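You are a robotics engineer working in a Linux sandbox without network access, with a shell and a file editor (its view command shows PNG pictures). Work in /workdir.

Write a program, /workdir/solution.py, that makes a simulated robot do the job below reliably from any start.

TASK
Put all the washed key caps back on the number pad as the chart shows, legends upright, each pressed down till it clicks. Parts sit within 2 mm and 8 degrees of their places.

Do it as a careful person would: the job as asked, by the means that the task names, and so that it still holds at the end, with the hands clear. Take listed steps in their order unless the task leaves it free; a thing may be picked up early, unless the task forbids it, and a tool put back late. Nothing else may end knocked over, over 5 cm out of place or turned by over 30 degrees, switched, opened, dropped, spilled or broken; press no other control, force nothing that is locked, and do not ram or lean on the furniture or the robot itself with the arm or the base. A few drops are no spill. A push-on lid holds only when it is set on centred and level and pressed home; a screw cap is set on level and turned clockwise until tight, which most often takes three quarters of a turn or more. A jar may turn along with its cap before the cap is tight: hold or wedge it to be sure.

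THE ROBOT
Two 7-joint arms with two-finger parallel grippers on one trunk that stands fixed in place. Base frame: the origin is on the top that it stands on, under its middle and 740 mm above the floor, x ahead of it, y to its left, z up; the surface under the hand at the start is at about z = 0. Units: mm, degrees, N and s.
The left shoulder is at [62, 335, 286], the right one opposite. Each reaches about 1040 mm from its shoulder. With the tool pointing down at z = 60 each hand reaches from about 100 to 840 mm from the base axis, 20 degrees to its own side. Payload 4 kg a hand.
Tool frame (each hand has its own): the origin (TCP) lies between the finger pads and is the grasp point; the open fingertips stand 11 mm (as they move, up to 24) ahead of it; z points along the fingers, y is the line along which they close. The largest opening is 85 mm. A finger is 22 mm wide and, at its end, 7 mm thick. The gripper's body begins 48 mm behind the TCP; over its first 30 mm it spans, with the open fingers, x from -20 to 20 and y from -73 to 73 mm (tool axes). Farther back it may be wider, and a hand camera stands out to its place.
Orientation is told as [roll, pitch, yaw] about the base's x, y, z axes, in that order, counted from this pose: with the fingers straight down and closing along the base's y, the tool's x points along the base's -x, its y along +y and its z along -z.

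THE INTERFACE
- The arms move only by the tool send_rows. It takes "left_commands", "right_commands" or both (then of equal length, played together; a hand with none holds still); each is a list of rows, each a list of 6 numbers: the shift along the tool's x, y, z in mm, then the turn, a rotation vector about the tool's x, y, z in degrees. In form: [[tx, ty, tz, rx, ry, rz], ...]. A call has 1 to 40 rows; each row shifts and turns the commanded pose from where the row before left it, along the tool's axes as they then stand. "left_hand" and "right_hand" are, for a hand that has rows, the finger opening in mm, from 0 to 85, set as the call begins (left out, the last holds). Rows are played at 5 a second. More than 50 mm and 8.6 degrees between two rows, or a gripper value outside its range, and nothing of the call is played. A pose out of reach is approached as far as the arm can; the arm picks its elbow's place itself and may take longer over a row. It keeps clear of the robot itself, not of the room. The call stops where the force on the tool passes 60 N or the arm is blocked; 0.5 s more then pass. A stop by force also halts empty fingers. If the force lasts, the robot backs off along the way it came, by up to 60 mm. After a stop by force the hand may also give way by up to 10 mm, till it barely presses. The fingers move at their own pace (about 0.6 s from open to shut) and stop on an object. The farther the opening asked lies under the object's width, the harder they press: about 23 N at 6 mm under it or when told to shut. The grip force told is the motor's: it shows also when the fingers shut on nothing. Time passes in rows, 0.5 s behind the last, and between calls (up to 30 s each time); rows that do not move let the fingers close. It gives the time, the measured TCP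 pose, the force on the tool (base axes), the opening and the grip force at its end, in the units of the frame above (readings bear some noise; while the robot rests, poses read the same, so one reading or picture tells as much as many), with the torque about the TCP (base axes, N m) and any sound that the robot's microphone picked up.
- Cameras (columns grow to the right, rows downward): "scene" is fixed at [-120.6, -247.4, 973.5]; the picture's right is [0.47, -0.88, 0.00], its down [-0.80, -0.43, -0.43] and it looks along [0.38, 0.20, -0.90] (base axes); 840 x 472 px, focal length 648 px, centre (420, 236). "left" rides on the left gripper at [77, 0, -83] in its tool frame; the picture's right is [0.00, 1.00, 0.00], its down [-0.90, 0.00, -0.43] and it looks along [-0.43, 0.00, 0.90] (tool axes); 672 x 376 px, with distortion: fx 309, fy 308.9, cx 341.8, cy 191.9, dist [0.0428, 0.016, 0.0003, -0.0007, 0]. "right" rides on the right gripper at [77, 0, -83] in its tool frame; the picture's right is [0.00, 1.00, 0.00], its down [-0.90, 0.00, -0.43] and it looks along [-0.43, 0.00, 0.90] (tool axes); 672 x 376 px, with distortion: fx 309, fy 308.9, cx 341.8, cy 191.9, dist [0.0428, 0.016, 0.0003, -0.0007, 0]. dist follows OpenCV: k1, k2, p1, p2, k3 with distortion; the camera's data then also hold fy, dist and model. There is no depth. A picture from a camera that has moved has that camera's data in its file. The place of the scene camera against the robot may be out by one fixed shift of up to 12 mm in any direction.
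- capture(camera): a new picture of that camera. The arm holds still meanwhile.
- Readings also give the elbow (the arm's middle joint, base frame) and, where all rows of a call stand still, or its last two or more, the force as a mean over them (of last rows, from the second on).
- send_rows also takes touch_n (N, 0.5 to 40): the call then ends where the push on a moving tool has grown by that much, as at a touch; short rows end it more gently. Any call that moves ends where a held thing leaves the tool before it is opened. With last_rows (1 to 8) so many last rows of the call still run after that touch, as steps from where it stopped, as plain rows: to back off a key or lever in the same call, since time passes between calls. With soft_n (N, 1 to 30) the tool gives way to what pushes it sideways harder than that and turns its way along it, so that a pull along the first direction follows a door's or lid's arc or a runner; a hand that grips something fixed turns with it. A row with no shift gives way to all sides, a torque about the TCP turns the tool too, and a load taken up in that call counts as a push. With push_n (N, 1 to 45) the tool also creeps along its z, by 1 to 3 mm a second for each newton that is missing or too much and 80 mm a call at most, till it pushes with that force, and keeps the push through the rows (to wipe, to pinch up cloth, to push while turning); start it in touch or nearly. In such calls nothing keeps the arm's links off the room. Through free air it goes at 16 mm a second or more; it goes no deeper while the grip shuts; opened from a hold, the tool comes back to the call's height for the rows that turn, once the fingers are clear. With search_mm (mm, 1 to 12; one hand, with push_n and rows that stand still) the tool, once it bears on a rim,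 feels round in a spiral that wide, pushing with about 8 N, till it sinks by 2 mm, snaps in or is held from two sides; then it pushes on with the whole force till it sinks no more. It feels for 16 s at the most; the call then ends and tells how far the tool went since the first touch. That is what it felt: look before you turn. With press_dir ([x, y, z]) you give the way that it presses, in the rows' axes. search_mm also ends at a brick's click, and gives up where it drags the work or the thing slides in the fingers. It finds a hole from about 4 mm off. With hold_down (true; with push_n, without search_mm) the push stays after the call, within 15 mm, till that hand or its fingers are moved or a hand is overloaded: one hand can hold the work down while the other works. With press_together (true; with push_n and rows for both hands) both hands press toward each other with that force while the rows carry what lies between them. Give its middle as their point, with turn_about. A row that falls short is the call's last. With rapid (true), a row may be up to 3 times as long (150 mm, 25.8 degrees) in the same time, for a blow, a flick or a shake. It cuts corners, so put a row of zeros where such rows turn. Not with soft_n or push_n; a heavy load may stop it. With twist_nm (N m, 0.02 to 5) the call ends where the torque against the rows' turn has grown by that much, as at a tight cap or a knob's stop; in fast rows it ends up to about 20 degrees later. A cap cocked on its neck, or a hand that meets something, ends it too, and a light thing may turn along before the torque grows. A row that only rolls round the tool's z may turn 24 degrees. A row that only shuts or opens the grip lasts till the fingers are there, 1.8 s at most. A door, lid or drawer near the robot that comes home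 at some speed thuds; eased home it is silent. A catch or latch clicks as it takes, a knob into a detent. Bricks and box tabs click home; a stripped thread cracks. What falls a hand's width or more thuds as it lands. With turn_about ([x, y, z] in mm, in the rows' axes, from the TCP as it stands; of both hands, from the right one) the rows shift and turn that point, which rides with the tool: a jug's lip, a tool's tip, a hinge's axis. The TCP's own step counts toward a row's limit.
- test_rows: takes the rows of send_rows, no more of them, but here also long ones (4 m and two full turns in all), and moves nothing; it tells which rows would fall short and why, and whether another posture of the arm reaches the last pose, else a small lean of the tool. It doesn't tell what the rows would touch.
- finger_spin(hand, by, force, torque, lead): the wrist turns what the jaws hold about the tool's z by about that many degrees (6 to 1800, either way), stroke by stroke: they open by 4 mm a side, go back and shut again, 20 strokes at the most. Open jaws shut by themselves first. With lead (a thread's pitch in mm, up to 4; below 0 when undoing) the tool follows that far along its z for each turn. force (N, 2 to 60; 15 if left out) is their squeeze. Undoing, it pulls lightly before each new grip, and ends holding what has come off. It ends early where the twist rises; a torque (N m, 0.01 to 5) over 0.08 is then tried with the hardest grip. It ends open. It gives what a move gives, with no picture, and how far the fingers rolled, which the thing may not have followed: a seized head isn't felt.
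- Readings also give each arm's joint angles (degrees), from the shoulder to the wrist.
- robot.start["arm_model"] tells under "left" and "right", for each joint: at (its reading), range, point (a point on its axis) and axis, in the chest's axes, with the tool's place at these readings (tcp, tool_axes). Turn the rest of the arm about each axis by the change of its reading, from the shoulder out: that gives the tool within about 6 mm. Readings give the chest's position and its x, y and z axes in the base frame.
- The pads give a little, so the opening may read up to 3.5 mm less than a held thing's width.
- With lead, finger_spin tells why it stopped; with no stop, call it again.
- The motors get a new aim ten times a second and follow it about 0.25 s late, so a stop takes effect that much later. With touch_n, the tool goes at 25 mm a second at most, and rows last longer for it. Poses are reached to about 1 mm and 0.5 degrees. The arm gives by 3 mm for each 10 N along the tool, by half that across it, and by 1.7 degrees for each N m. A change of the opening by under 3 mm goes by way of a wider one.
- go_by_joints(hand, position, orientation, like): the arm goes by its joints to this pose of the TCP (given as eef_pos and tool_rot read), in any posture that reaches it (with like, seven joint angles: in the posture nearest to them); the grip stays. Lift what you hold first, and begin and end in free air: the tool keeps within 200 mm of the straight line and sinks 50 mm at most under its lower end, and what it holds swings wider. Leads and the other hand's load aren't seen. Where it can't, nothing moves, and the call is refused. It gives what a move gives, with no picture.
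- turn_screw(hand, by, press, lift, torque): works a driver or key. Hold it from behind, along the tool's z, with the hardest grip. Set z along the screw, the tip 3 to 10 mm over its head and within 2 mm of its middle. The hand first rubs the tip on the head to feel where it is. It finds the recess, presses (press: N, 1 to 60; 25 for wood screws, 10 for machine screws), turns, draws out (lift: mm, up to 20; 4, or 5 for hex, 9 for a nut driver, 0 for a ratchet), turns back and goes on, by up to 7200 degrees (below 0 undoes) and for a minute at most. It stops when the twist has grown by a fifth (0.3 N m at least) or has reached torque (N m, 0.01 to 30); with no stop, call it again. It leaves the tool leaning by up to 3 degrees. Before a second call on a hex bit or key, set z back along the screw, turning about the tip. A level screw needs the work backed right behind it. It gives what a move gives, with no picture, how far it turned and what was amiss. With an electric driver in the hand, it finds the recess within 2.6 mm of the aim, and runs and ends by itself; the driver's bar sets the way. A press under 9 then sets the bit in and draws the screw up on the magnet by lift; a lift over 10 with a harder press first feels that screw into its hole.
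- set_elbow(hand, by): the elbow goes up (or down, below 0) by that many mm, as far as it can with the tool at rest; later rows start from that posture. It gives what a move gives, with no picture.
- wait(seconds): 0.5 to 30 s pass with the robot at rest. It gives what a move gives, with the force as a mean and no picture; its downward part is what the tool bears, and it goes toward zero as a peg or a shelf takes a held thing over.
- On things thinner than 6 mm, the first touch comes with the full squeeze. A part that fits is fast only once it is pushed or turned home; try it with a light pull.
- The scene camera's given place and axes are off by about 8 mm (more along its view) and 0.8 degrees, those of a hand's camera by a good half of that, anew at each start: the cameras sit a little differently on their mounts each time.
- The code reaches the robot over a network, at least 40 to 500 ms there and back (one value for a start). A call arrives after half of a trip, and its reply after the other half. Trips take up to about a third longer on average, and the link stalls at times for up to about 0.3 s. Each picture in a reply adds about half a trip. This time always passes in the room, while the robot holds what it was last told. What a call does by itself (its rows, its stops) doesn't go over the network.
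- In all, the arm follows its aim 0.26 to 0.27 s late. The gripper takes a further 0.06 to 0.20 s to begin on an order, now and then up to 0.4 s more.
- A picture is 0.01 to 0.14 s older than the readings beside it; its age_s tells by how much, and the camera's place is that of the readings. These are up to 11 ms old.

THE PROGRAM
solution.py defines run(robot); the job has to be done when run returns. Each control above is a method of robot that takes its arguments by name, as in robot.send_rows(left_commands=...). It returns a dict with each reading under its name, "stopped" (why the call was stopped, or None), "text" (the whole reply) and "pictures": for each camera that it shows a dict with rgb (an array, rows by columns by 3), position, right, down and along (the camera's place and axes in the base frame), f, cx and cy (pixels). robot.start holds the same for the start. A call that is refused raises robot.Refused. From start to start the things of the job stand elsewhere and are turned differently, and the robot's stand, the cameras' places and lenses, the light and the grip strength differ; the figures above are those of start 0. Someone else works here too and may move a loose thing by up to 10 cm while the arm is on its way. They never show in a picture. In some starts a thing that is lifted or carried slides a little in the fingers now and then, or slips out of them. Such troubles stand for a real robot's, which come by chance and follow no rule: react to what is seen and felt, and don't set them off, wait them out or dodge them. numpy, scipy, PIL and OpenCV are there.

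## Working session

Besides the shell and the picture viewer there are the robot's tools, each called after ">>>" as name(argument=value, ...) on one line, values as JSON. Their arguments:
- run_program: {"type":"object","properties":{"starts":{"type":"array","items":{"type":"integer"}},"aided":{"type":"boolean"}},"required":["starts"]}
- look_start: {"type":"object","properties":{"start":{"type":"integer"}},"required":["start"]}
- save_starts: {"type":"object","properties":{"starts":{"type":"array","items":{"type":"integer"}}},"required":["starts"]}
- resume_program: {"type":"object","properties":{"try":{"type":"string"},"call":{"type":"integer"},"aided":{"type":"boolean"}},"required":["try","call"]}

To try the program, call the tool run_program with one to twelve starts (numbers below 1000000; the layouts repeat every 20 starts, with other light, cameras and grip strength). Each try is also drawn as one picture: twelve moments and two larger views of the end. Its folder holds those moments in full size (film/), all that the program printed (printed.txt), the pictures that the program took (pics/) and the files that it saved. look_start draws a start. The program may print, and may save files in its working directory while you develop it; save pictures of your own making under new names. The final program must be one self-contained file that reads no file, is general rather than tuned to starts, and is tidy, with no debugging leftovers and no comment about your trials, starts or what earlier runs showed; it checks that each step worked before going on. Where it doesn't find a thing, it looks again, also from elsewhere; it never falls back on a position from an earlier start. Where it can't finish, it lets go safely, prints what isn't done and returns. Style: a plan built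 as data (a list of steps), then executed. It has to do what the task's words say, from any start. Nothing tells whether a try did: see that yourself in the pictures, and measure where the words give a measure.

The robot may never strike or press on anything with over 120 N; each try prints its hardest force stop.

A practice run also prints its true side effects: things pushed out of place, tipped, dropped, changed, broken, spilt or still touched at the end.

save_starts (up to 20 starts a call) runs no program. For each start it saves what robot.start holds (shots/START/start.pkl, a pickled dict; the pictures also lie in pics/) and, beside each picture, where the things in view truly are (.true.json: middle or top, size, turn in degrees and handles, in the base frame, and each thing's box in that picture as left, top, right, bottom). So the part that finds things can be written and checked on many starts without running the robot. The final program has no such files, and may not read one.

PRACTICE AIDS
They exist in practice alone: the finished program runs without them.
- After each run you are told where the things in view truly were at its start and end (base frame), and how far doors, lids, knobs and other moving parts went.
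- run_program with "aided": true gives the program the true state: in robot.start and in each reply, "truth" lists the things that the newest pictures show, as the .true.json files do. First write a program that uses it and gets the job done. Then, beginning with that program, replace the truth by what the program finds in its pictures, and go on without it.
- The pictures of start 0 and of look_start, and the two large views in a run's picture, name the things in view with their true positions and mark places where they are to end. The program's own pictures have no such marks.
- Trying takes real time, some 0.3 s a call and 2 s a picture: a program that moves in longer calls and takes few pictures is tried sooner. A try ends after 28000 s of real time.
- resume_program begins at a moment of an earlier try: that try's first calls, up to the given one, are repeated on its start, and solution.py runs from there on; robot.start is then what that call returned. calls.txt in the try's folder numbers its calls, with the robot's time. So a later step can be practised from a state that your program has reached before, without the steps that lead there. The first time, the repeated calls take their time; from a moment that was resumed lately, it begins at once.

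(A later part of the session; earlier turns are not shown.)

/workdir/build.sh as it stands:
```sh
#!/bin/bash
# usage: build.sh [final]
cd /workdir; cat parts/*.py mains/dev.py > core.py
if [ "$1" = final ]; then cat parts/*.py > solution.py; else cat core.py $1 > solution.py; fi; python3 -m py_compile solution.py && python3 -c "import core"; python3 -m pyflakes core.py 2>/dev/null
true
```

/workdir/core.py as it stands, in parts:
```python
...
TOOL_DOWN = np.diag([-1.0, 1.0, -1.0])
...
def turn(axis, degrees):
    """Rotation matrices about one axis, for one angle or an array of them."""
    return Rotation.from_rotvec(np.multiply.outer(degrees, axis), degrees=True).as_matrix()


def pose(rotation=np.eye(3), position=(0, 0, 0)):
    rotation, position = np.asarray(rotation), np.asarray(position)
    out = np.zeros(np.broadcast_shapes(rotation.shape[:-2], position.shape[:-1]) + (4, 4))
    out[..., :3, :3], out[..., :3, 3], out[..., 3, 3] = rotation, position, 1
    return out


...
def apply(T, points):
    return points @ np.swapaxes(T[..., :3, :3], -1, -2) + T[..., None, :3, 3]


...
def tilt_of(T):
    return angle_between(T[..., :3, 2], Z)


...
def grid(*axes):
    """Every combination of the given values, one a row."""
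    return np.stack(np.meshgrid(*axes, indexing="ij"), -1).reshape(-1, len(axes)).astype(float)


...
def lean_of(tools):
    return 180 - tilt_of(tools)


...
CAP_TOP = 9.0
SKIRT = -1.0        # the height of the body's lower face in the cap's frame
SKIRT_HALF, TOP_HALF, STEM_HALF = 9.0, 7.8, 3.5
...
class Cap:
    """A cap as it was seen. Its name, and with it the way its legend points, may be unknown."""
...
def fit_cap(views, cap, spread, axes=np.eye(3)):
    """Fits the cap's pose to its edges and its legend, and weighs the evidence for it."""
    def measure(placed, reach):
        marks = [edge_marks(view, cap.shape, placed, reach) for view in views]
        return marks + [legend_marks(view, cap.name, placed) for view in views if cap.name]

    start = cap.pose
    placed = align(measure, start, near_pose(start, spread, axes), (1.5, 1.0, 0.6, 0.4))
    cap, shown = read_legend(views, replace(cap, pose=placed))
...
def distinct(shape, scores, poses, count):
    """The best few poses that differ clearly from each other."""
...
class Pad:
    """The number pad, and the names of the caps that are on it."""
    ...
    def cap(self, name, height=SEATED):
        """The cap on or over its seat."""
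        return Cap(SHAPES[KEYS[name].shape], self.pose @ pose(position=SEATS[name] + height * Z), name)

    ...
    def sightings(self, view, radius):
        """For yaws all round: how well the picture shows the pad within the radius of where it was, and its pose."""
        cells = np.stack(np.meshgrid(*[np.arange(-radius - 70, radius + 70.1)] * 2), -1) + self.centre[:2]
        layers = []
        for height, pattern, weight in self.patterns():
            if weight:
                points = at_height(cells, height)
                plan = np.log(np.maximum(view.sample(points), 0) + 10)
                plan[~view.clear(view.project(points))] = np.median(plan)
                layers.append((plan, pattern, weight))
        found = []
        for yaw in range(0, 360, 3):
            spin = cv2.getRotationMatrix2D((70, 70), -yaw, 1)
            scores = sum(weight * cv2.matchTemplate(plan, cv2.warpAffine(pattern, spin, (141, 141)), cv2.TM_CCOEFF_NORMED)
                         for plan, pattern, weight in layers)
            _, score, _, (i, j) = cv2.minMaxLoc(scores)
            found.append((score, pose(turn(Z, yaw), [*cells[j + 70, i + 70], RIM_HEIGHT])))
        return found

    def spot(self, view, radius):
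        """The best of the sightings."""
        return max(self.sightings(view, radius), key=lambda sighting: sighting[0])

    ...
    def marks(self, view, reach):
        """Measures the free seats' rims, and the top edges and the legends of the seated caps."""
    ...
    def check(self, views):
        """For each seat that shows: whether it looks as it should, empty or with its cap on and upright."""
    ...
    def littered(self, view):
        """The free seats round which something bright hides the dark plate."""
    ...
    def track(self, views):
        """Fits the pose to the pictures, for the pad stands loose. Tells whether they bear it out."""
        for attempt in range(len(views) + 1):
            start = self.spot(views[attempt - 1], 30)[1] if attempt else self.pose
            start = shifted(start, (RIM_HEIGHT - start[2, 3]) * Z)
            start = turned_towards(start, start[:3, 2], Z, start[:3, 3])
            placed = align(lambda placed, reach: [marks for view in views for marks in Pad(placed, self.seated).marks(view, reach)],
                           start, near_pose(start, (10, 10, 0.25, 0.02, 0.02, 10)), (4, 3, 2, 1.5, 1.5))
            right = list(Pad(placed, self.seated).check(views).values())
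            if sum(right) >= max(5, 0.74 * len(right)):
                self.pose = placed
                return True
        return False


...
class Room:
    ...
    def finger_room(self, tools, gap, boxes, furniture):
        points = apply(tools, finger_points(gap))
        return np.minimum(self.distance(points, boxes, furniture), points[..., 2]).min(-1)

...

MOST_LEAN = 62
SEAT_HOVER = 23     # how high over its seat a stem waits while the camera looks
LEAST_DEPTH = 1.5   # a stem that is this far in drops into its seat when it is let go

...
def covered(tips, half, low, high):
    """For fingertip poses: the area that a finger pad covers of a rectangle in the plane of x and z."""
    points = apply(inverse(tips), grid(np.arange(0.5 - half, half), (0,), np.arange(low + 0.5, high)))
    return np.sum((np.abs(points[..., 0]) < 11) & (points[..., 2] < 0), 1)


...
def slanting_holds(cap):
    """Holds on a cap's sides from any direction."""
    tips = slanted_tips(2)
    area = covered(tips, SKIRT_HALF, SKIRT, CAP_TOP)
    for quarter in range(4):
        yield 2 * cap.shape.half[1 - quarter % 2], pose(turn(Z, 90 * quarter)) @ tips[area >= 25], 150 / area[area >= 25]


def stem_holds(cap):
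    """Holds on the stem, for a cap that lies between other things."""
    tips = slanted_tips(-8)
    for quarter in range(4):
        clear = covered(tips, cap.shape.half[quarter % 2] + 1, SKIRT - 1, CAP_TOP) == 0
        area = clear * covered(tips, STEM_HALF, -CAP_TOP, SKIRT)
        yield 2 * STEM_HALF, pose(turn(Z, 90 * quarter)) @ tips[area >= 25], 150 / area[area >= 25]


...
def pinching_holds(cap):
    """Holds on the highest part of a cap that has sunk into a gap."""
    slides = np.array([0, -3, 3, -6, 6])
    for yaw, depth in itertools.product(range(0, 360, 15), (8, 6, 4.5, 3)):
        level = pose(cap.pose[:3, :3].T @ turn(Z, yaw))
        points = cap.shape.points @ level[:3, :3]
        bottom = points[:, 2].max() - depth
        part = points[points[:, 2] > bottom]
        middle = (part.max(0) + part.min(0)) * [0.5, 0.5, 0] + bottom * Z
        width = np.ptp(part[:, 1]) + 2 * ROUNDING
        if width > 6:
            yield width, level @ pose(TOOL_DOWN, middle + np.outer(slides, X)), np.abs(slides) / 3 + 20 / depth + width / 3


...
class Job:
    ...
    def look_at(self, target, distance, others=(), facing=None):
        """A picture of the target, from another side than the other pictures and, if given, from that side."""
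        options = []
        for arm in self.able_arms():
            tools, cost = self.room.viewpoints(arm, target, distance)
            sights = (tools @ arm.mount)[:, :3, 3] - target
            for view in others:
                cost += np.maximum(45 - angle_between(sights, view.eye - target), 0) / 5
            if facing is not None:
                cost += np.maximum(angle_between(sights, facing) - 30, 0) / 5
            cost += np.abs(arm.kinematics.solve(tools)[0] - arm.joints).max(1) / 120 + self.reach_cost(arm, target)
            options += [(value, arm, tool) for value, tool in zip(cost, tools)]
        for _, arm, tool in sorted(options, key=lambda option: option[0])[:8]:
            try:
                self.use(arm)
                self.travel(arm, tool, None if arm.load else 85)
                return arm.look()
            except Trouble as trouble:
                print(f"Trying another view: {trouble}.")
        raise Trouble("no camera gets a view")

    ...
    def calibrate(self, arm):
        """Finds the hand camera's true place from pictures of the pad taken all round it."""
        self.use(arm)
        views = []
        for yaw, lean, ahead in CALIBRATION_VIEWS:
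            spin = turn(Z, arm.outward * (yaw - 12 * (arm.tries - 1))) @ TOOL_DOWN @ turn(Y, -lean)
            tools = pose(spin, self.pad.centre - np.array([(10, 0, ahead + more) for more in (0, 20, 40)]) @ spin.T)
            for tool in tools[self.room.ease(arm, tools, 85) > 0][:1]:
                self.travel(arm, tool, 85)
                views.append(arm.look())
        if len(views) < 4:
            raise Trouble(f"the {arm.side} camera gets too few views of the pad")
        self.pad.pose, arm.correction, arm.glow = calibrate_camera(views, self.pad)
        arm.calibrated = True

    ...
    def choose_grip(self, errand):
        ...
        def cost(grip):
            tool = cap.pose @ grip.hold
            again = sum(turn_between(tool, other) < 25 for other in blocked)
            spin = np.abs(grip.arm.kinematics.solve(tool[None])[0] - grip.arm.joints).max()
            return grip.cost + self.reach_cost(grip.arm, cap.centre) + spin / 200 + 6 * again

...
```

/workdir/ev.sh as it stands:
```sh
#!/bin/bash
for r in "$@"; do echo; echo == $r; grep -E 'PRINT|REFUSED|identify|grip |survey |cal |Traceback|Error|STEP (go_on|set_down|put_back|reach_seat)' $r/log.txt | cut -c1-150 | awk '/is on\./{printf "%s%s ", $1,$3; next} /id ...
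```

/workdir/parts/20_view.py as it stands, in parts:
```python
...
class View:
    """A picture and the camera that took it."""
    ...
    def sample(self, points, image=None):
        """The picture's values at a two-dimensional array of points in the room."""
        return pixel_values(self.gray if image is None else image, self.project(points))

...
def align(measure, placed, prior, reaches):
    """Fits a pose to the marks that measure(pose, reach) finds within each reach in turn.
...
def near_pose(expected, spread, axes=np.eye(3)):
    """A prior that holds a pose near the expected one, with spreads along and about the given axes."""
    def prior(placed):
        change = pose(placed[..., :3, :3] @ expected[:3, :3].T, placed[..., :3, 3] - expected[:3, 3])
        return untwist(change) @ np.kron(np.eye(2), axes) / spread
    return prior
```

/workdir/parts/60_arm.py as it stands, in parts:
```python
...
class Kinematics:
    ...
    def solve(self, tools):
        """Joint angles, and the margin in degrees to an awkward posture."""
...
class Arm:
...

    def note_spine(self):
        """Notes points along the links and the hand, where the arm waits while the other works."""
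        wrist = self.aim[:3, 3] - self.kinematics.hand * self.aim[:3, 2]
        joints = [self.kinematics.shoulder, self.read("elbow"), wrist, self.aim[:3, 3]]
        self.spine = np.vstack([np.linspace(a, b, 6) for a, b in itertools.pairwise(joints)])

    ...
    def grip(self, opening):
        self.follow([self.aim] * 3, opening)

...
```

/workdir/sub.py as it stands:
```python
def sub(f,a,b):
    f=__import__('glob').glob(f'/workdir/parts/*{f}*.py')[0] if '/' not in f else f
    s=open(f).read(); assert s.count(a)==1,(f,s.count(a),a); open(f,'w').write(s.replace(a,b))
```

```bash
cd /workdir; for s in 70 74 47; do ./ev.sh runs/021_start$s; done; grep -n -B22 -A14 "didn't close" runs/021_start70/log.txt | cut -c1-200
```

```text
== runs/021_start70
[127] STEP survey #52
[213]  survey 2 21 [(340, 220, 1.0), (238, 216, 0.96), (496, 170, 1.0), (186, 154, 1.0), (144, 150, 1.0), (146, 122, 1.0), (406, 102, 1.0), (182, 32, 
[263]Back [322]8 (slant 20) [434]6 [474]Num [510]0 (slant 22) [577]- [607]9 [626]  identify 4 None square [268.6  -3.4   8.8] tilt 96.8 m 0.33 sh 0.62 st 0.48 sc 12.7 3.3s
(slant 1) (slant 7) [723]2 x[766]Enter [797]4 [831]* [867]+ [900]5 (slant 38) [992]/ [1044]3 [1079]1 [1120]7 x[1138] STEP survey #550
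[1202]  survey 2 20 [(394, -62, 1.0), (52, -460, 0.75), (338, 266, 0.62), (132, -462, 0.75), (476, 240, 0.62), (162, -500, 0.67), (436, 126, 0.75), (2
(slant 10) [1238] PRINT Trouble in the step pick: the fingers didn't close on the cap.
(slant 0) (slant 22) [1341]Del [1348] STEP set_down #659
[1353] PRINT All caps are on the pad.

== runs/021_start74
[116] STEP survey #54
[206]  survey 2 19 [(336, 274, 1.0), (120, 230, 1.0), (400, 166, 0.96), (174, 138, 1.0), (94, 94, 1.0), (198, 86, 1.0), (334, 70, 1.0), (120, 32, 1.0)
[251]2 (slant 38) [325]8 [360]Back [399]9 [446]4 x[489]6 [526]0 [564]7 [605]- [641]Num [677]Del [709]Enter [747]+ [791]3 [829]1 [880]5 [931]/ x[970] STEP survey #496
[1071]  survey 2 24 [(166, 176, 1.0), (54, -410, 0.71), (136, -408, 0.71), (476, 294, 0.5), (340, 316, 0.62), (330, 320, 0.67), (168, -448, 0.75), (48
[1113]* [1121] STEP set_down #556
[1124] PRINT All caps are on the pad.

== runs/021_start47
[120] STEP survey #53
[216]  survey 2 19 [(354, 258, 1.0), (356, 232, 1.0), (190, 198, 1.0), (154, 146, 1.0), (394, 122, 1.0), (170, 100, 1.0), (174, 64, 1.0), (132, 28, 1.
(slant 4) [306]0 [342]Del x[384]Back [417]Num [453]- [493]7 [536]2 [569]6 [625]4 [656]9 [691]5 [730]* [768]+ [820]/ [848] PRINT Trouble in the step insert: the right arm stopped on its way (stopped (right hand): the held thing left the tool; the commanded pose is no
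x[927]3 [978]1 [988] STEP survey #485
[1070]  survey 2 18 [(144, 232, 1.0), (362, -110, 1.0), (292, -420, 1.0), (54, -412, 0.71), (134, -410, 0.71), (338, 316, 0.62), (506, -252, 0.75), (1
[1094]  identify 4 None square [138.7 227.8   8.8] tilt 96.8 m 0.00 sh 0.65 st 0.55 sc 16.1 3.5s
(slant 38) (slant 8) [1140]   REFUSED go_by_joints it found no way there; nothing moved
(slant 23) [1210]8 [1223]  identify 4 None wide [ 359.3 -109.7   22. ] tilt 180.0 m 0.00 sh 0.80 st 0.49 sc 32.1 2.4s
(slant 45) (slant 22) (slant 30) [1322]Enter [1327] STEP set_down #680
[1329] PRINT All caps are on the pad.
775-[1177]   #573 send l 3 hand=85 t=1469.2 0.7s [279.9 415.  175.3] [-0.1 14.7 59.9] F [-0.2 -1.1 -0.4] gap 84.9   
776-[1179]   #575 go_b l   t=1472.3 1.1s [339.8 284.5 176. ] [ 0.1 14.9 90.1] F [ 0.1 -0.1  0.6] gap 84.9   dj 3 
777-[1184]   #577 go_b l   t=1485.1 4.5s [339.8 284.8 175.5] [  0.1  15.2 -90.2] F [-0.1 -0.1  0.1] gap 84.9   dj 2 
778-[1186]   #579 go_b l   t=1487.7 1.1s [279.6 220.3 174.9] [ -0.2  14.8 -60. ] F [0.4 0.8 0. ] gap 84.9   dj 2 
779-[1190]   #581 go_b l   t=1498.5 3.7s [ 280.4 -104.6  175.4] [ 0.1 14.7 90.2] F [0.1 0.2 0.1] gap 84.9   dj 2 
780-[1192]   #583 go_b l   t=1503.3 1.7s [ 160.3 -105.1  175.2] [ 0.1 14.9 -0.1] F [-0.1 -0.1 -1. ] gap 84.9   dj 4 
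781-[1202]  survey 2 20 [(394, -62, 1.0), (52, -460, 0.75), (338, 266, 0.62), (132, -462, 0.75), (476, 240, 0.62), (162, -500, 0.67), (436, 126, 0.75), (292, -464, 1.0), (406, 242, 0.54), (116, -462, 
782-[1202] STEP examine #584 (array([394., -62.,  13.]), None)
783-[1205]   #585 go_b l   t=1514.1 3.4s [404.  -59.6  67.7] [0.  0.1 0.1] F [ 0.2  0.2 -0.3] gap 84.9   dj 1 
784-[1209]   #587 go_b l   t=1522.0 3.0s [384.6 -58.4 117.7] [  0.2   0.1 134.7] F [-0.5 -0.9  0.2] gap 84.9   dj 1 
785-[1210]   #588 go_b l   t=1523.5 0.5s [384.3 -58.6  67.5] [  0.   -0.2 149.8] F [-0.1 -0.3  0.1] gap 84.9   dj 0 
786-[1211]  identify 2 Del square [402.7 -73.6   8.2] tilt 52.7 m 0.92 sh 0.72 st 0.25 sc 22.2 1.0s
787-[1227]  grip left SLANT lean 10 hold [15.6 -3.6 13.7] open 28.36271965662391 hover 50 cost 15.5 neighbours [] 14.3s
788-[1227] STEP pick #589 (array([403., -74.,   8.]), 'Del')
789-[1232]   #590 send l 3 hand=28.4 t=1540.7 5.4s [384.5 -58.7  67.9] [  0.   -0.2 150.1] F [-0.3 -0.2  0.1] gap 28.0   
790-[1234]   #591 go_b l   t=1543.7 1.3s [398.5 -72.7  79.1] [   0.1    9.9 -179.8] F [0.1 0.8 0.1] gap 28.0   dj 1 
791-[1234]   seen Del square [403.2 -73.2   8.2] tilt 52.7 m 0.90 sh 0.77 st 0.18 sc 24.4
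792-[1234]  again [ 0.6  0.5  0.1 -0.1  0.1 -0. ]
793-[1236]   #593 send l 15 ch_n=3 t=1547.7 1.4s [399.7 -71.4  29.6] [   0.1    9.9 -179.8] F [-0.5  0.2 -0.7] gap 28.0   
794-[1236]  lower 0.12 miss [0.1  0.39]
795-[1237]   #594 send l 3 hand=0 t=1549.2 0.9s [401.2 -73.5  35.2] [   0.5   10.2 -179.7] F [ 0.8 -1.3  6.5] gap 11.6   
796-[1238]   #595 send l 3 hand=28.4 t=1551.2 0.9s [401.2 -73.3  35.5] [   0.5   10.2 -179.7] F [-0.6  0.5 -0.1] gap 28.6   
797:[1238] PRINT Trouble in the step pick: the fingers didn't close on the cap.
798-[1238] STEP examine #595 (array([403., -74.,   8.]), 'Del')
799-[1238]   #596 send l 2  t=1552.3 0.5s [398.9 -71.5  73.9] [   0.     9.8 -179.8] F [ 0.1  0.9 -0.3] gap 28.6   
800-[1239]   #597 go_b l   t=1553.7 0.5s [363.1 -75.2  73.7] [  -0.3    0.  -179.9] F [-0.2 -0.9 -0.6] gap 28.6   dj 0 
801-[1239]   #598 send l 3 hand=85 t=1555.3 0.5s [363.2 -75.3  74.2] [   0.1   -0.1 -179.9] F [-0.1  0.3 -0.6] gap 85.1   
802-[1242]   #600 go_b l   t=1560.7 2.0s [ 359.7 -110.3  110.4] [-0.2  0.  90.3] F [0.  0.2 0.2] gap 85.1   dj 1 
803-[1243]   #601 go_b l   t=1562.9 0.8s [397.9 -75.5  63.5] [  0.2 -14.9  45. ] F [ 0.3 -0.6 -0.8] gap 85.1   dj 2 
804-[1247]   #603 go_b l   t=1572.0 3.0s [398.3 -75.8 114.1] [  0.3 -30.1 -75.1] F [ 0.3  0.3 -0.5] gap 85.1   dj 1 
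805-[1248]   #604 go_b l   t=1574.0 0.8s [385.7  20.2 111.5] [ -0.2 -29.9 -74.8] F [-0.1  0.2  0.8] gap 85.1   dj 2 
806-[1249]  identify 3 Del square [407.7 -70.6   8.8] tilt 96.8 m 0.90 sh 0.67 st 0.53 sc 19.5 2.0s
807-[1268]  grip left SLANT lean 0 hold [18.   0.  -1.8] open 26.60014680384453 hover 50 cost 16.1 neighbours [] 13.7s
808-[1268] STEP pick #605 (array([408., -71.,   9.]), 'Del')
809-[1273]   #606 send l 3 hand=26.6 t=1594.8 5.7s [385.2  19.9 110.9] [  0.2 -30.  -75.1] F [-0.2 -0.4 -0.1] gap 26.5   
810-[1277]   #607 go_b l   t=1605.0 3.6s [407.5 -69.8  77.1] [-0.2  0.2  0.2] F [ 0.7 -0.3 -0.5] gap 26.5   dj 4 
811-[1278]   seen None square [407.2 -70.5   8.8] tilt 96.8 m 0.00 sh 0.61 st 0.25 sc 12.6
```

```bash
cd /workdir; cat parts/50_table.py; head -c 600 parts/95_data.py; awk 'length>120{print FILENAME": "FNR": "length}' parts/*.py | wc -l;  awk 'length>120{print FILENAME":"FNR": "$0}' parts/*.py; wc -c parts/95_data.py; free -m
```

```text
# ---------------------------------------------------------------- the table

CELL = 2.0
ORIGIN = np.array([-60.0, -760.0])
CELLS = grid(range(380), range(700)).reshape(380, 700, 2) * CELL + ORIGIN
MAT_HEIGHT = 13.0


def at_height(cells, height):
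    return np.concatenate([cells, np.full(cells.shape[:-1] + (1,), height)], -1)


def cell_values(plan, points):
    index = np.clip(np.rint((points[..., :2] - ORIGIN) / CELL), 0, np.subtract(plan.shape[:2], 1)).astype(int)
    return plan[index[..., 0], index[..., 1]]


def disc(radius):
    return cv2.getStructuringElement(cv2.MORPH_ELLIPSE, (2 * round(radius / CELL) + 1,) * 2)


def depth_inside(mask):
    return cv2.distanceTransform(np.uint8(mask), cv2.DIST_L2, 5) * CELL


def from_above(views, height, image_of, share, cells=CELLS):
    """Lays a picture made from each view on the level plane at that height.

    Gives for each cell the value that this share of the views stay under, or NaN if none sees it.
    """
    points, layers = at_height(cells, height), []
    for view in views:
        layer = view.sample(points, np.float32(image_of(view)))
        layer[~view.overlooks(points)] = np.nan
        layers.append(layer)
    index = np.rint(np.maximum(np.isfinite(layers).sum(0) - 1, 0) * share).astype(int)
    return np.take_along_axis(np.sort(layers, 0), index[None], 0)[0]


def peaks(plan, radius, least):
    return (plan == cv2.dilate(plan, disc(radius))) & (plan > least)


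def greenness(view):
    red, green, blue = cv2.split(cv2.GaussianBlur(view.rgb, None, 0.7) + 10)
    return np.log(green / np.maximum(red, 0.9 * blue))


def find_mats(views):
    """The green drying mats, and the places on them that lie farthest from holes and edges."""
    green = np.uint8(from_above(views, MAT_HEIGHT, greenness, 0.2) > 0.12)
    solid = cv2.morphologyEx(cv2.morphologyEx(green, cv2.MORPH_CLOSE, disc(8)), cv2.MORPH_OPEN, disc(22))
    count, labels = cv2.connectedComponents(solid)
    mats = []
    for label in range(1, count):
        centre, size, angle = cv2.minAreaRect(np.float32(CELLS[labels == label]))
        half = np.array([size[0] + CELL, size[1] + CELL, MAT_HEIGHT]) / 2
        mats.append(Box(pose(turn(Z, angle), [*centre, MAT_HEIGHT / 2]), half))
    shade = from_above(views, MAT_HEIGHT, lambda view: view.gray / cv2.medianBlur(np.uint8(view.gray) | 1, 31), 0.3)
    room = cv2.GaussianBlur(depth_inside(green & solid & (shade > 0.62)), None, 1)
    return mats, at_height(CELLS[peaks(room, 16, 15)], MAT_HEIGHT)


def find_blobs(views, pad, cells=CELLS):
    """Places off the pad where the pictures show edges in more than one direction, as at a cap."""
    def cornerness(view):
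        xx, xy, yy = view.slopes
        wanted = np.uint8((greenness(view) < 0.08) & (view.covered == 0))
        cv2.fillConvexPoly(wanted, view.outline(pad.corners()), 0)
        weight = cv2.erode(wanted, np.ones((3, 3))) * (xx + yy) / ((xx + yy) ** 2 + 0.045 ** 4)
        blur = 5 * view.focal[0] / max(view.eye[2] - 13, 130)
        xx, xy, yy = (cv2.GaussianBlur(part * weight, None, blur) for part in (xx, xy, yy))
        return (xx + yy) / 2 - np.hypot((xx - yy) / 2, xy)

    plan = cv2.GaussianBlur(np.nan_to_num(from_above(views, 13, cornerness, 0.6, cells)), None, 1)
    found = peaks(plan, 10, 0.055)
    return at_height(cells[found], 13)[np.argsort(-plan[found])]


def find_floor(views, low_things):
    """The cells that bear the given low things, or the bare table round them: grained, but without edges."""
    def grain(view):
        tones = np.log(view.gray + 25)
        fine = cv2.GaussianBlur(tones, None, 1.0) - cv2.GaussianBlur(tones, None, 2.0)
        return cv2.GaussianBlur(np.abs(fine), None, 3)

    aside = np.min([thing.aside(at_height(CELLS, 0)) for thing in low_things], 0)
    ring = (aside > 15) & (aside < 60)
    edges = from_above(views, 0, lambda v: cv2.dilate(np.sqrt(v.slopes[0] + v.slopes[2]), np.ones((3, 3))), 0.6)
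    grains = from_above(views, 0, grain, 0.5)
    glare = from_above(views, 0, lambda view: view.gray, 0.6) > 235
    bare = (edges < 0.018 + 1.2 * np.nanmedian(edges[ring])) & (glare | (grains > 0.4 * np.nanmedian(grains[ring])))
    _, labels = cv2.connectedComponents(cv2.morphologyEx(np.uint8(bare), cv2.MORPH_OPEN, disc(4)), connectivity=4)
    return np.isin(labels, labels[(aside < 20) & (labels > 0)]) | (aside < 14)


def without_specks(floor):
    """The floor with the gaps filled that caps and shadows leave in it."""
    floor = cv2.morphologyEx(np.uint8(floor), cv2.MORPH_CLOSE, disc(6))
    _, gaps, sizes, _ = cv2.connectedComponentsWithStats(1 - floor, connectivity=4)
    return (floor > 0) | (sizes[gaps, cv2.CC_STAT_AREA] * CELL ** 2 < 6000)


def standing_free(floor, points):
    """For each point, the share of its surroundings that is floor."""
    ring = turn(Z, np.arange(0, 360, 15)) @ (30 * X)
    return cell_values(floor, points[..., None, :] + ring).mean(-1)


# The ink of the caps' legends in the order of KEYS: levels 0 to 7, LEGEND_SCALE samples a mm.
LEGEND_INK = """
eNrtXYeW4yoMtQQ4///HDxWKE4PkefFmCuzZZCZzg2lWl7xtq20bIHRvU2RIEfM78uscmh57yO8hBQ+UOmQocv80FMwtIAC9FCimPRGKoBhD/j
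zkb2LMLX8e8vBCg6b8KQo0Rdgg8k8ZFnd6oc8UGhOGGJCguYuNoEjQ/O2dXjpo/hEyNsrHFZoBGQ/ypQalrmsPPbTgO2heXFoy6gG4mwP00Gt+
few070QjGUIDL0aIvLiM5cWiVaa1g1intekPwO+0/PwTv/DqI6775PcTgjMCcE4Vzs4DhNNDUj6l+5nJTD5eSB/CqIP8V8KCvOfb//VqCuU3DN
wf0IFHhDkU9bcYT0Y7gp6Ru8BkCUIAGSfdMjSAk2717/RG40RpGX4yWJQPob5Rx9vJYv3hI3neAvMDTyMu4sNC2DNvAl+nj4fN6+RAuTsN1KmL
9CJ1GnwLtQu//dCc0D0n7jS8e6HS71sovLZQ8c0nCj18
parts/10_geom.py:119:         return np.maximum(np.linalg.norm(points[..., :2] - self.centre, axis=-1) - self.radius, points[..., 2] - self.top)
parts/40_cap.py:305:         found += [fit_cap(views, Cap(shape, placed), (3, 3, 2, 3, 3, 10)) for placed in distinct(shape, scores, poses, 3)]
parts/40_cap.py:315:         found += [fit_cap(views, Cap(shape, placed), (3, 3, 3, 15, 15, 15)) for placed in distinct(shape, scores, poses, 8)]
parts/40_cap.py:337:     fits = [fit_cap([view], replace(cap, pose=placed), (3, 3, 0.15, 0.5, 0.5, 5)) for placed in (cap.pose, poses[scores.argmax()])]
parts/55_pad.py:96:             scores = sum(weight * cv2.matchTemplate(plan, cv2.warpAffine(pattern, spin, (141, 141)), cv2.TM_CCOEFF_NORMED)
parts/55_pad.py:139:         white = np.percentile(view.sample(apply(self.pose, grid(range(-38, 39), range(-47, 48), (0,)))[None], light), 95)
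parts/55_pad.py:152:             placed = align(lambda placed, reach: [marks for view in views for marks in Pad(placed, self.seated).marks(view, reach)],
parts/60_arm.py:160:         view = View({**picture, "position": np.subtract(picture["position"], self.level * Z)}, self.correction, self.glow)
parts/70_room.py:133:                 heapq.heappush(ways, (total + 1.3 * lengths[there, -1] + 40 * (there < len(tools) - 1), total, (*way, there)))
parts/70_room.py:142:         tools = np.concatenate([pose(np.array(spins), places[:, None]).reshape(-1, 4, 4), np.reshape(arm.trail, (-1, 4, 4))])
parts/75_grip.py:47:         yield 2 * cap.shape.half[1 - quarter % 2], pose(turn(Z, 90 * quarter)) @ tips[area >= 25], 150 / area[area >= 25]
parts/75_grip.py:81:             yield width, level @ pose(TOOL_DOWN, middle + np.outer(slides, X)), np.abs(slides) / 3 + 20 / depth + width / 3
parts/75_grip.py:93:     cost = 0.08 * tilt_of(rests) + (lean_of(tools) / 40) ** 2 + np.maximum(3 - lowest, 0) / 2 + 20 * (tilt_of(rests) > 150)
parts/75_grip.py:118:         fingers = np.minimum(*(room.finger_room(cap.pose @ holds, gap, boxes, furniture) for gap in (width + spare, width)))
parts/80_job.py:172:             costs = [1000 * (arm is not self.active) + np.abs(arm.kinematics.solve(tool[None])[0] - arm.joints)[0] @ [3, 2, 0, 2, 1, 1, 0.5]
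parts/80_job.py:459:             wrong.append({name for name, right in self.pad.check(views[-1:]).items() if not right} | self.pad.littered(views[-1]))
parts/80_job.py:478:             way_out = {self.lay: (self.put_back, errand), self.put_back: (self.set_down,)}.get(action, (self.lay, errand))
parts/80_job.py:505:     """Takes the steps in turn. When one fails, the work on its errand or arm is planned anew; any other is tried again."""
4341 parts/95_data.py
               total        used        free      shared  buff/cache   available
Mem:            3991         363        3511          13         350        3628
Swap:              0           0           0
```

```bash
cd /workdir; cat > e10.py <<'E'
from sub import sub
sub('10_geom','''        return np.maximum(np.linalg.norm(points[..., :2] - self.centre, axis=-1) - self.radius, points[..., 2] - self.top)
''','''        aside = np.linalg.norm(points[..., :2] - self.centre, axis=-1) - self.radius
        return np.maximum(aside, points[..., 2] - self.top)
''')
sub('40_cap','''        found += [fit_cap(views, Cap(shape, placed), (3, 3, 2, 3, 3, 10)) for placed in distinct(shape, scores, poses, 3)]
''','''        for placed in distinct(shape, scores, poses, 3):
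            found.append(fit_cap(views, Cap(shape, placed), (3, 3, 2, 3, 3, 10)))
''')
sub('40_cap','''        found += [fit_cap(views, Cap(shape, placed), (3, 3, 3, 15, 15, 15)) for placed in distinct(shape, scores, poses, 8)]
''','''        for placed in distinct(shape, scores, poses, 8):
            found.append(fit_cap(views, Cap(shape, placed), (3, 3, 3, 15, 15, 15)))
''')
sub('40_cap','''(3, 3, 0.15, 0.5, 0.5, 5)) for placed in (cap.pose''','''(3, 3, 0.15, 0.5, 0.5, 5))
            for placed in (cap.pose''')
sub('55_pad','''            spin = cv2.getRotationMatrix2D((70, 70), -yaw, 1)
            scores = sum(weight * cv2.matchTemplate(plan, cv2.warpAffine(pattern, spin, (141, 141)), cv2.TM_CCOEFF_NORMED)
                         for plan, pattern, weight in layers)
''','''            spin, scores = cv2.getRotationMatrix2D((70, 70), -yaw, 1), 0
            for plan, pattern, weight in layers:
                turned = cv2.warpAffine(pattern, spin, (141, 141))
                scores += weight * cv2.matchTemplate(plan, turned, cv2.TM_CCOEFF_NORMED)
''')
sub('55_pad','''        white = np.percentile(view.sample(apply(self.pose, grid(range(-38, 39), range(-47, 48), (0,)))[None], light), 95)
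''','''        keys = apply(self.pose, grid(range(-38, 39), range(-47, 48), (0,)))
        white = np.percentile(view.sample(keys[None], light), 95)
''')
sub('55_pad','''        for attempt in range(len(views) + 1):
            start = self.spot(views[attempt - 1], 30)[1] if attempt else self.pose
''','''        def measure(placed, reach):
            return [marks for view in views for marks in Pad(placed, self.seated).marks(view, reach)]

        for attempt in range(len(views) + 1):
            start = self.spot(views[attempt - 1], 30)[1] if attempt else self.pose
''')
sub('55_pad','''            placed = align(lambda placed, reach: [marks for view in views for marks in Pad(placed, self.seated).marks(view, reach)],
                           start, near_pose(start, (10, 10, 0.25, 0.02, 0.02, 10)), (4, 3, 2, 1.5, 1.5))
''','''            placed = align(measure, start, near_pose(start, (10, 10, 0.25, 0.02, 0.02, 10)), (4, 3, 2, 1.5, 1.5))
''')
sub('60_arm','''        view = View({**picture, "position": np.subtract(picture["position"], self.level * Z)}, self.correction, self.glow)
''','''        position = np.subtract(picture["position"], self.level * Z)
        view = View({**picture, "position": position}, self.correction, self.glow)
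''')
sub('70_room','''                heapq.heappush(ways, (total + 1.3 * lengths[there, -1] + 40 * (there < len(tools) - 1), total, (*way, there)))
''','''                to_go = 1.3 * lengths[there, -1] + 40 * (there < len(tools) - 1)
                heapq.heappush(ways, (total + to_go, total, (*way, there)))
''')
sub('70_room','''        tools = np.concatenate([pose(np.array(spins), places[:, None]).reshape(-1, 4, 4), np.reshape(arm.trail, (-1, 4, 4))])
''','''        tools = np.array([*pose(np.array(spins), places[:, None]).reshape(-1, 4, 4), *arm.trail])
''')
sub('75_grip','''        yield 2 * cap.shape.half[1 - quarter % 2], pose(turn(Z, 90 * quarter)) @ tips[area >= 25], 150 / area[area >= 25]
''','''        yield 2 * cap.shape.half[1 - quarter % 2], pose(turn(Z, 90 * quarter)) @ tips[firm], 150 / area[firm]
''')
sub('75_grip','''    area = covered(tips, SKIRT_HALF, SKIRT, CAP_TOP)
''','''    area = covered(tips, SKIRT_HALF, SKIRT, CAP_TOP)
    firm = area >= LEAST_AREA
''')
sub('75_grip','''        yield 2 * STEM_HALF, pose(turn(Z, 90 * quarter)) @ tips[area >= 25], 150 / area[area >= 25]
''','''        firm = area >= LEAST_AREA
        yield 2 * STEM_HALF, pose(turn(Z, 90 * quarter)) @ tips[firm], 150 / area[firm]
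''')
sub('75_grip','''MOST_LEAN = 62
''','''MOST_LEAN = 62
LEAST_AREA = 25     # what a finger pad must cover of a cap, in square mm
''')
sub('75_grip','''        if width > 6:
            yield width, level @ pose(TOOL_DOWN, middle + np.outer(slides, X)), np.abs(slides) / 3 + 20 / depth + width / 3
''','''        tips = level @ pose(TOOL_DOWN, middle + np.outer(slides, X))
        if width > 6:
            yield width, tips, np.abs(slides) / 3 + 20 / depth + width / 3
''')
sub('75_grip','''    cost = 0.08 * tilt_of(rests) + (lean_of(tools) / 40) ** 2 + np.maximum(3 - lowest, 0) / 2 + 20 * (tilt_of(rests) > 150)
    camera_low = (tools[..., 2, 0] < -np.sin(np.radians(42)))
    return tools, np.where((lowest > least) & (lean_of(tools) < MOST_LEAN + 2 - least) & ~camera_low, cost, np.inf)
''','''    tilt, lean = tilt_of(rests), lean_of(tools)
    cost = 0.08 * tilt + 20 * (tilt > 150) + (lean / 40) ** 2 + np.maximum(3 - lowest, 0) / 2
    camera_low = tools[..., 2, 0] < -np.sin(np.radians(42))
    return tools, np.where((lowest > least) & (lean < MOST_LEAN + 2 - least) & ~camera_low, cost, np.inf)
''')
sub('75_grip','''        fingers = np.minimum(*(room.finger_room(cap.pose @ holds, gap, boxes, furniture) for gap in (width + spare, width)))
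''','''        fingers = np.min([room.finger_room(cap.pose @ holds, width + more, boxes, furniture) for more in (spare, 0)], 0)
''')
sub('80_job','''        views = []
        while stops:
            costs = [1000 * (arm is not self.active) + np.abs(arm.kinematics.solve(tool[None])[0] - arm.joints)[0] @ [3, 2, 0, 2, 1, 1, 0.5]
                     for arm, tool in stops]
            arm, tool = stops.pop(int(np.argmin(costs)))
''','''        views = []
        while stops:
            costs = [1000 * (arm is not self.active) + arm.joint_ways(tool[None])[0] @ [3, 2, 0, 2, 1, 1, 0.5]
                     for arm, tool in stops]
            arm, tool = stops.pop(int(np.argmin(costs)))
''')
sub('80_job','''np.abs(arm.kinematics.solve(tools)[0] - arm.joints).max(1) / 120''','''arm.joint_ways(tools).max(1) / 120''')
sub('80_job','''np.abs(grip.arm.kinematics.solve(tool[None])[0] - grip.arm.joints).max()''','''grip.arm.joint_ways(tool[None]).max()''')
sub('60_arm','''    def note_spine(self):''','''    def joint_ways(self, tools):
        """How far each joint has to turn for each of the poses."""
        return np.abs(self.kinematics.solve(tools)[0] - self.joints)

    def note_spine(self):''')
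sub('80_job','''            wrong.append({name for name, right in self.pad.check(views[-1:]).items() if not right} | self.pad.littered(views[-1]))
''','''            unlike = {name for name, right in self.pad.check(views[-1:]).items() if not right}
            wrong.append(unlike | self.pad.littered(views[-1]))
''')
sub('80_job','''            way_out = {self.lay: (self.put_back, errand), self.put_back: (self.set_down,)}.get(action, (self.lay, errand))
            return [way_out, *[(self.check_pad,)] * (action == self.insert), *again]
''','''            fallbacks = {self.lay: (self.put_back, errand), self.put_back: (self.set_down,)}
            return [fallbacks.get(action, (self.lay, errand)), *[(self.check_pad,)] * (action == self.insert), *again]
''')
sub('80_job','''"""Takes the steps in turn. When one fails, the work on its errand or arm is planned anew; any other is tried again."""''','''"""Takes the steps in turn. A failed one is tried again, or the work on its errand or arm is planned anew."""''')
E
python3 e10.py; awk 'length>120{print FILENAME":"FNR": "$0}' parts/*.py; ./build.sh
```

```text
(no output)
```

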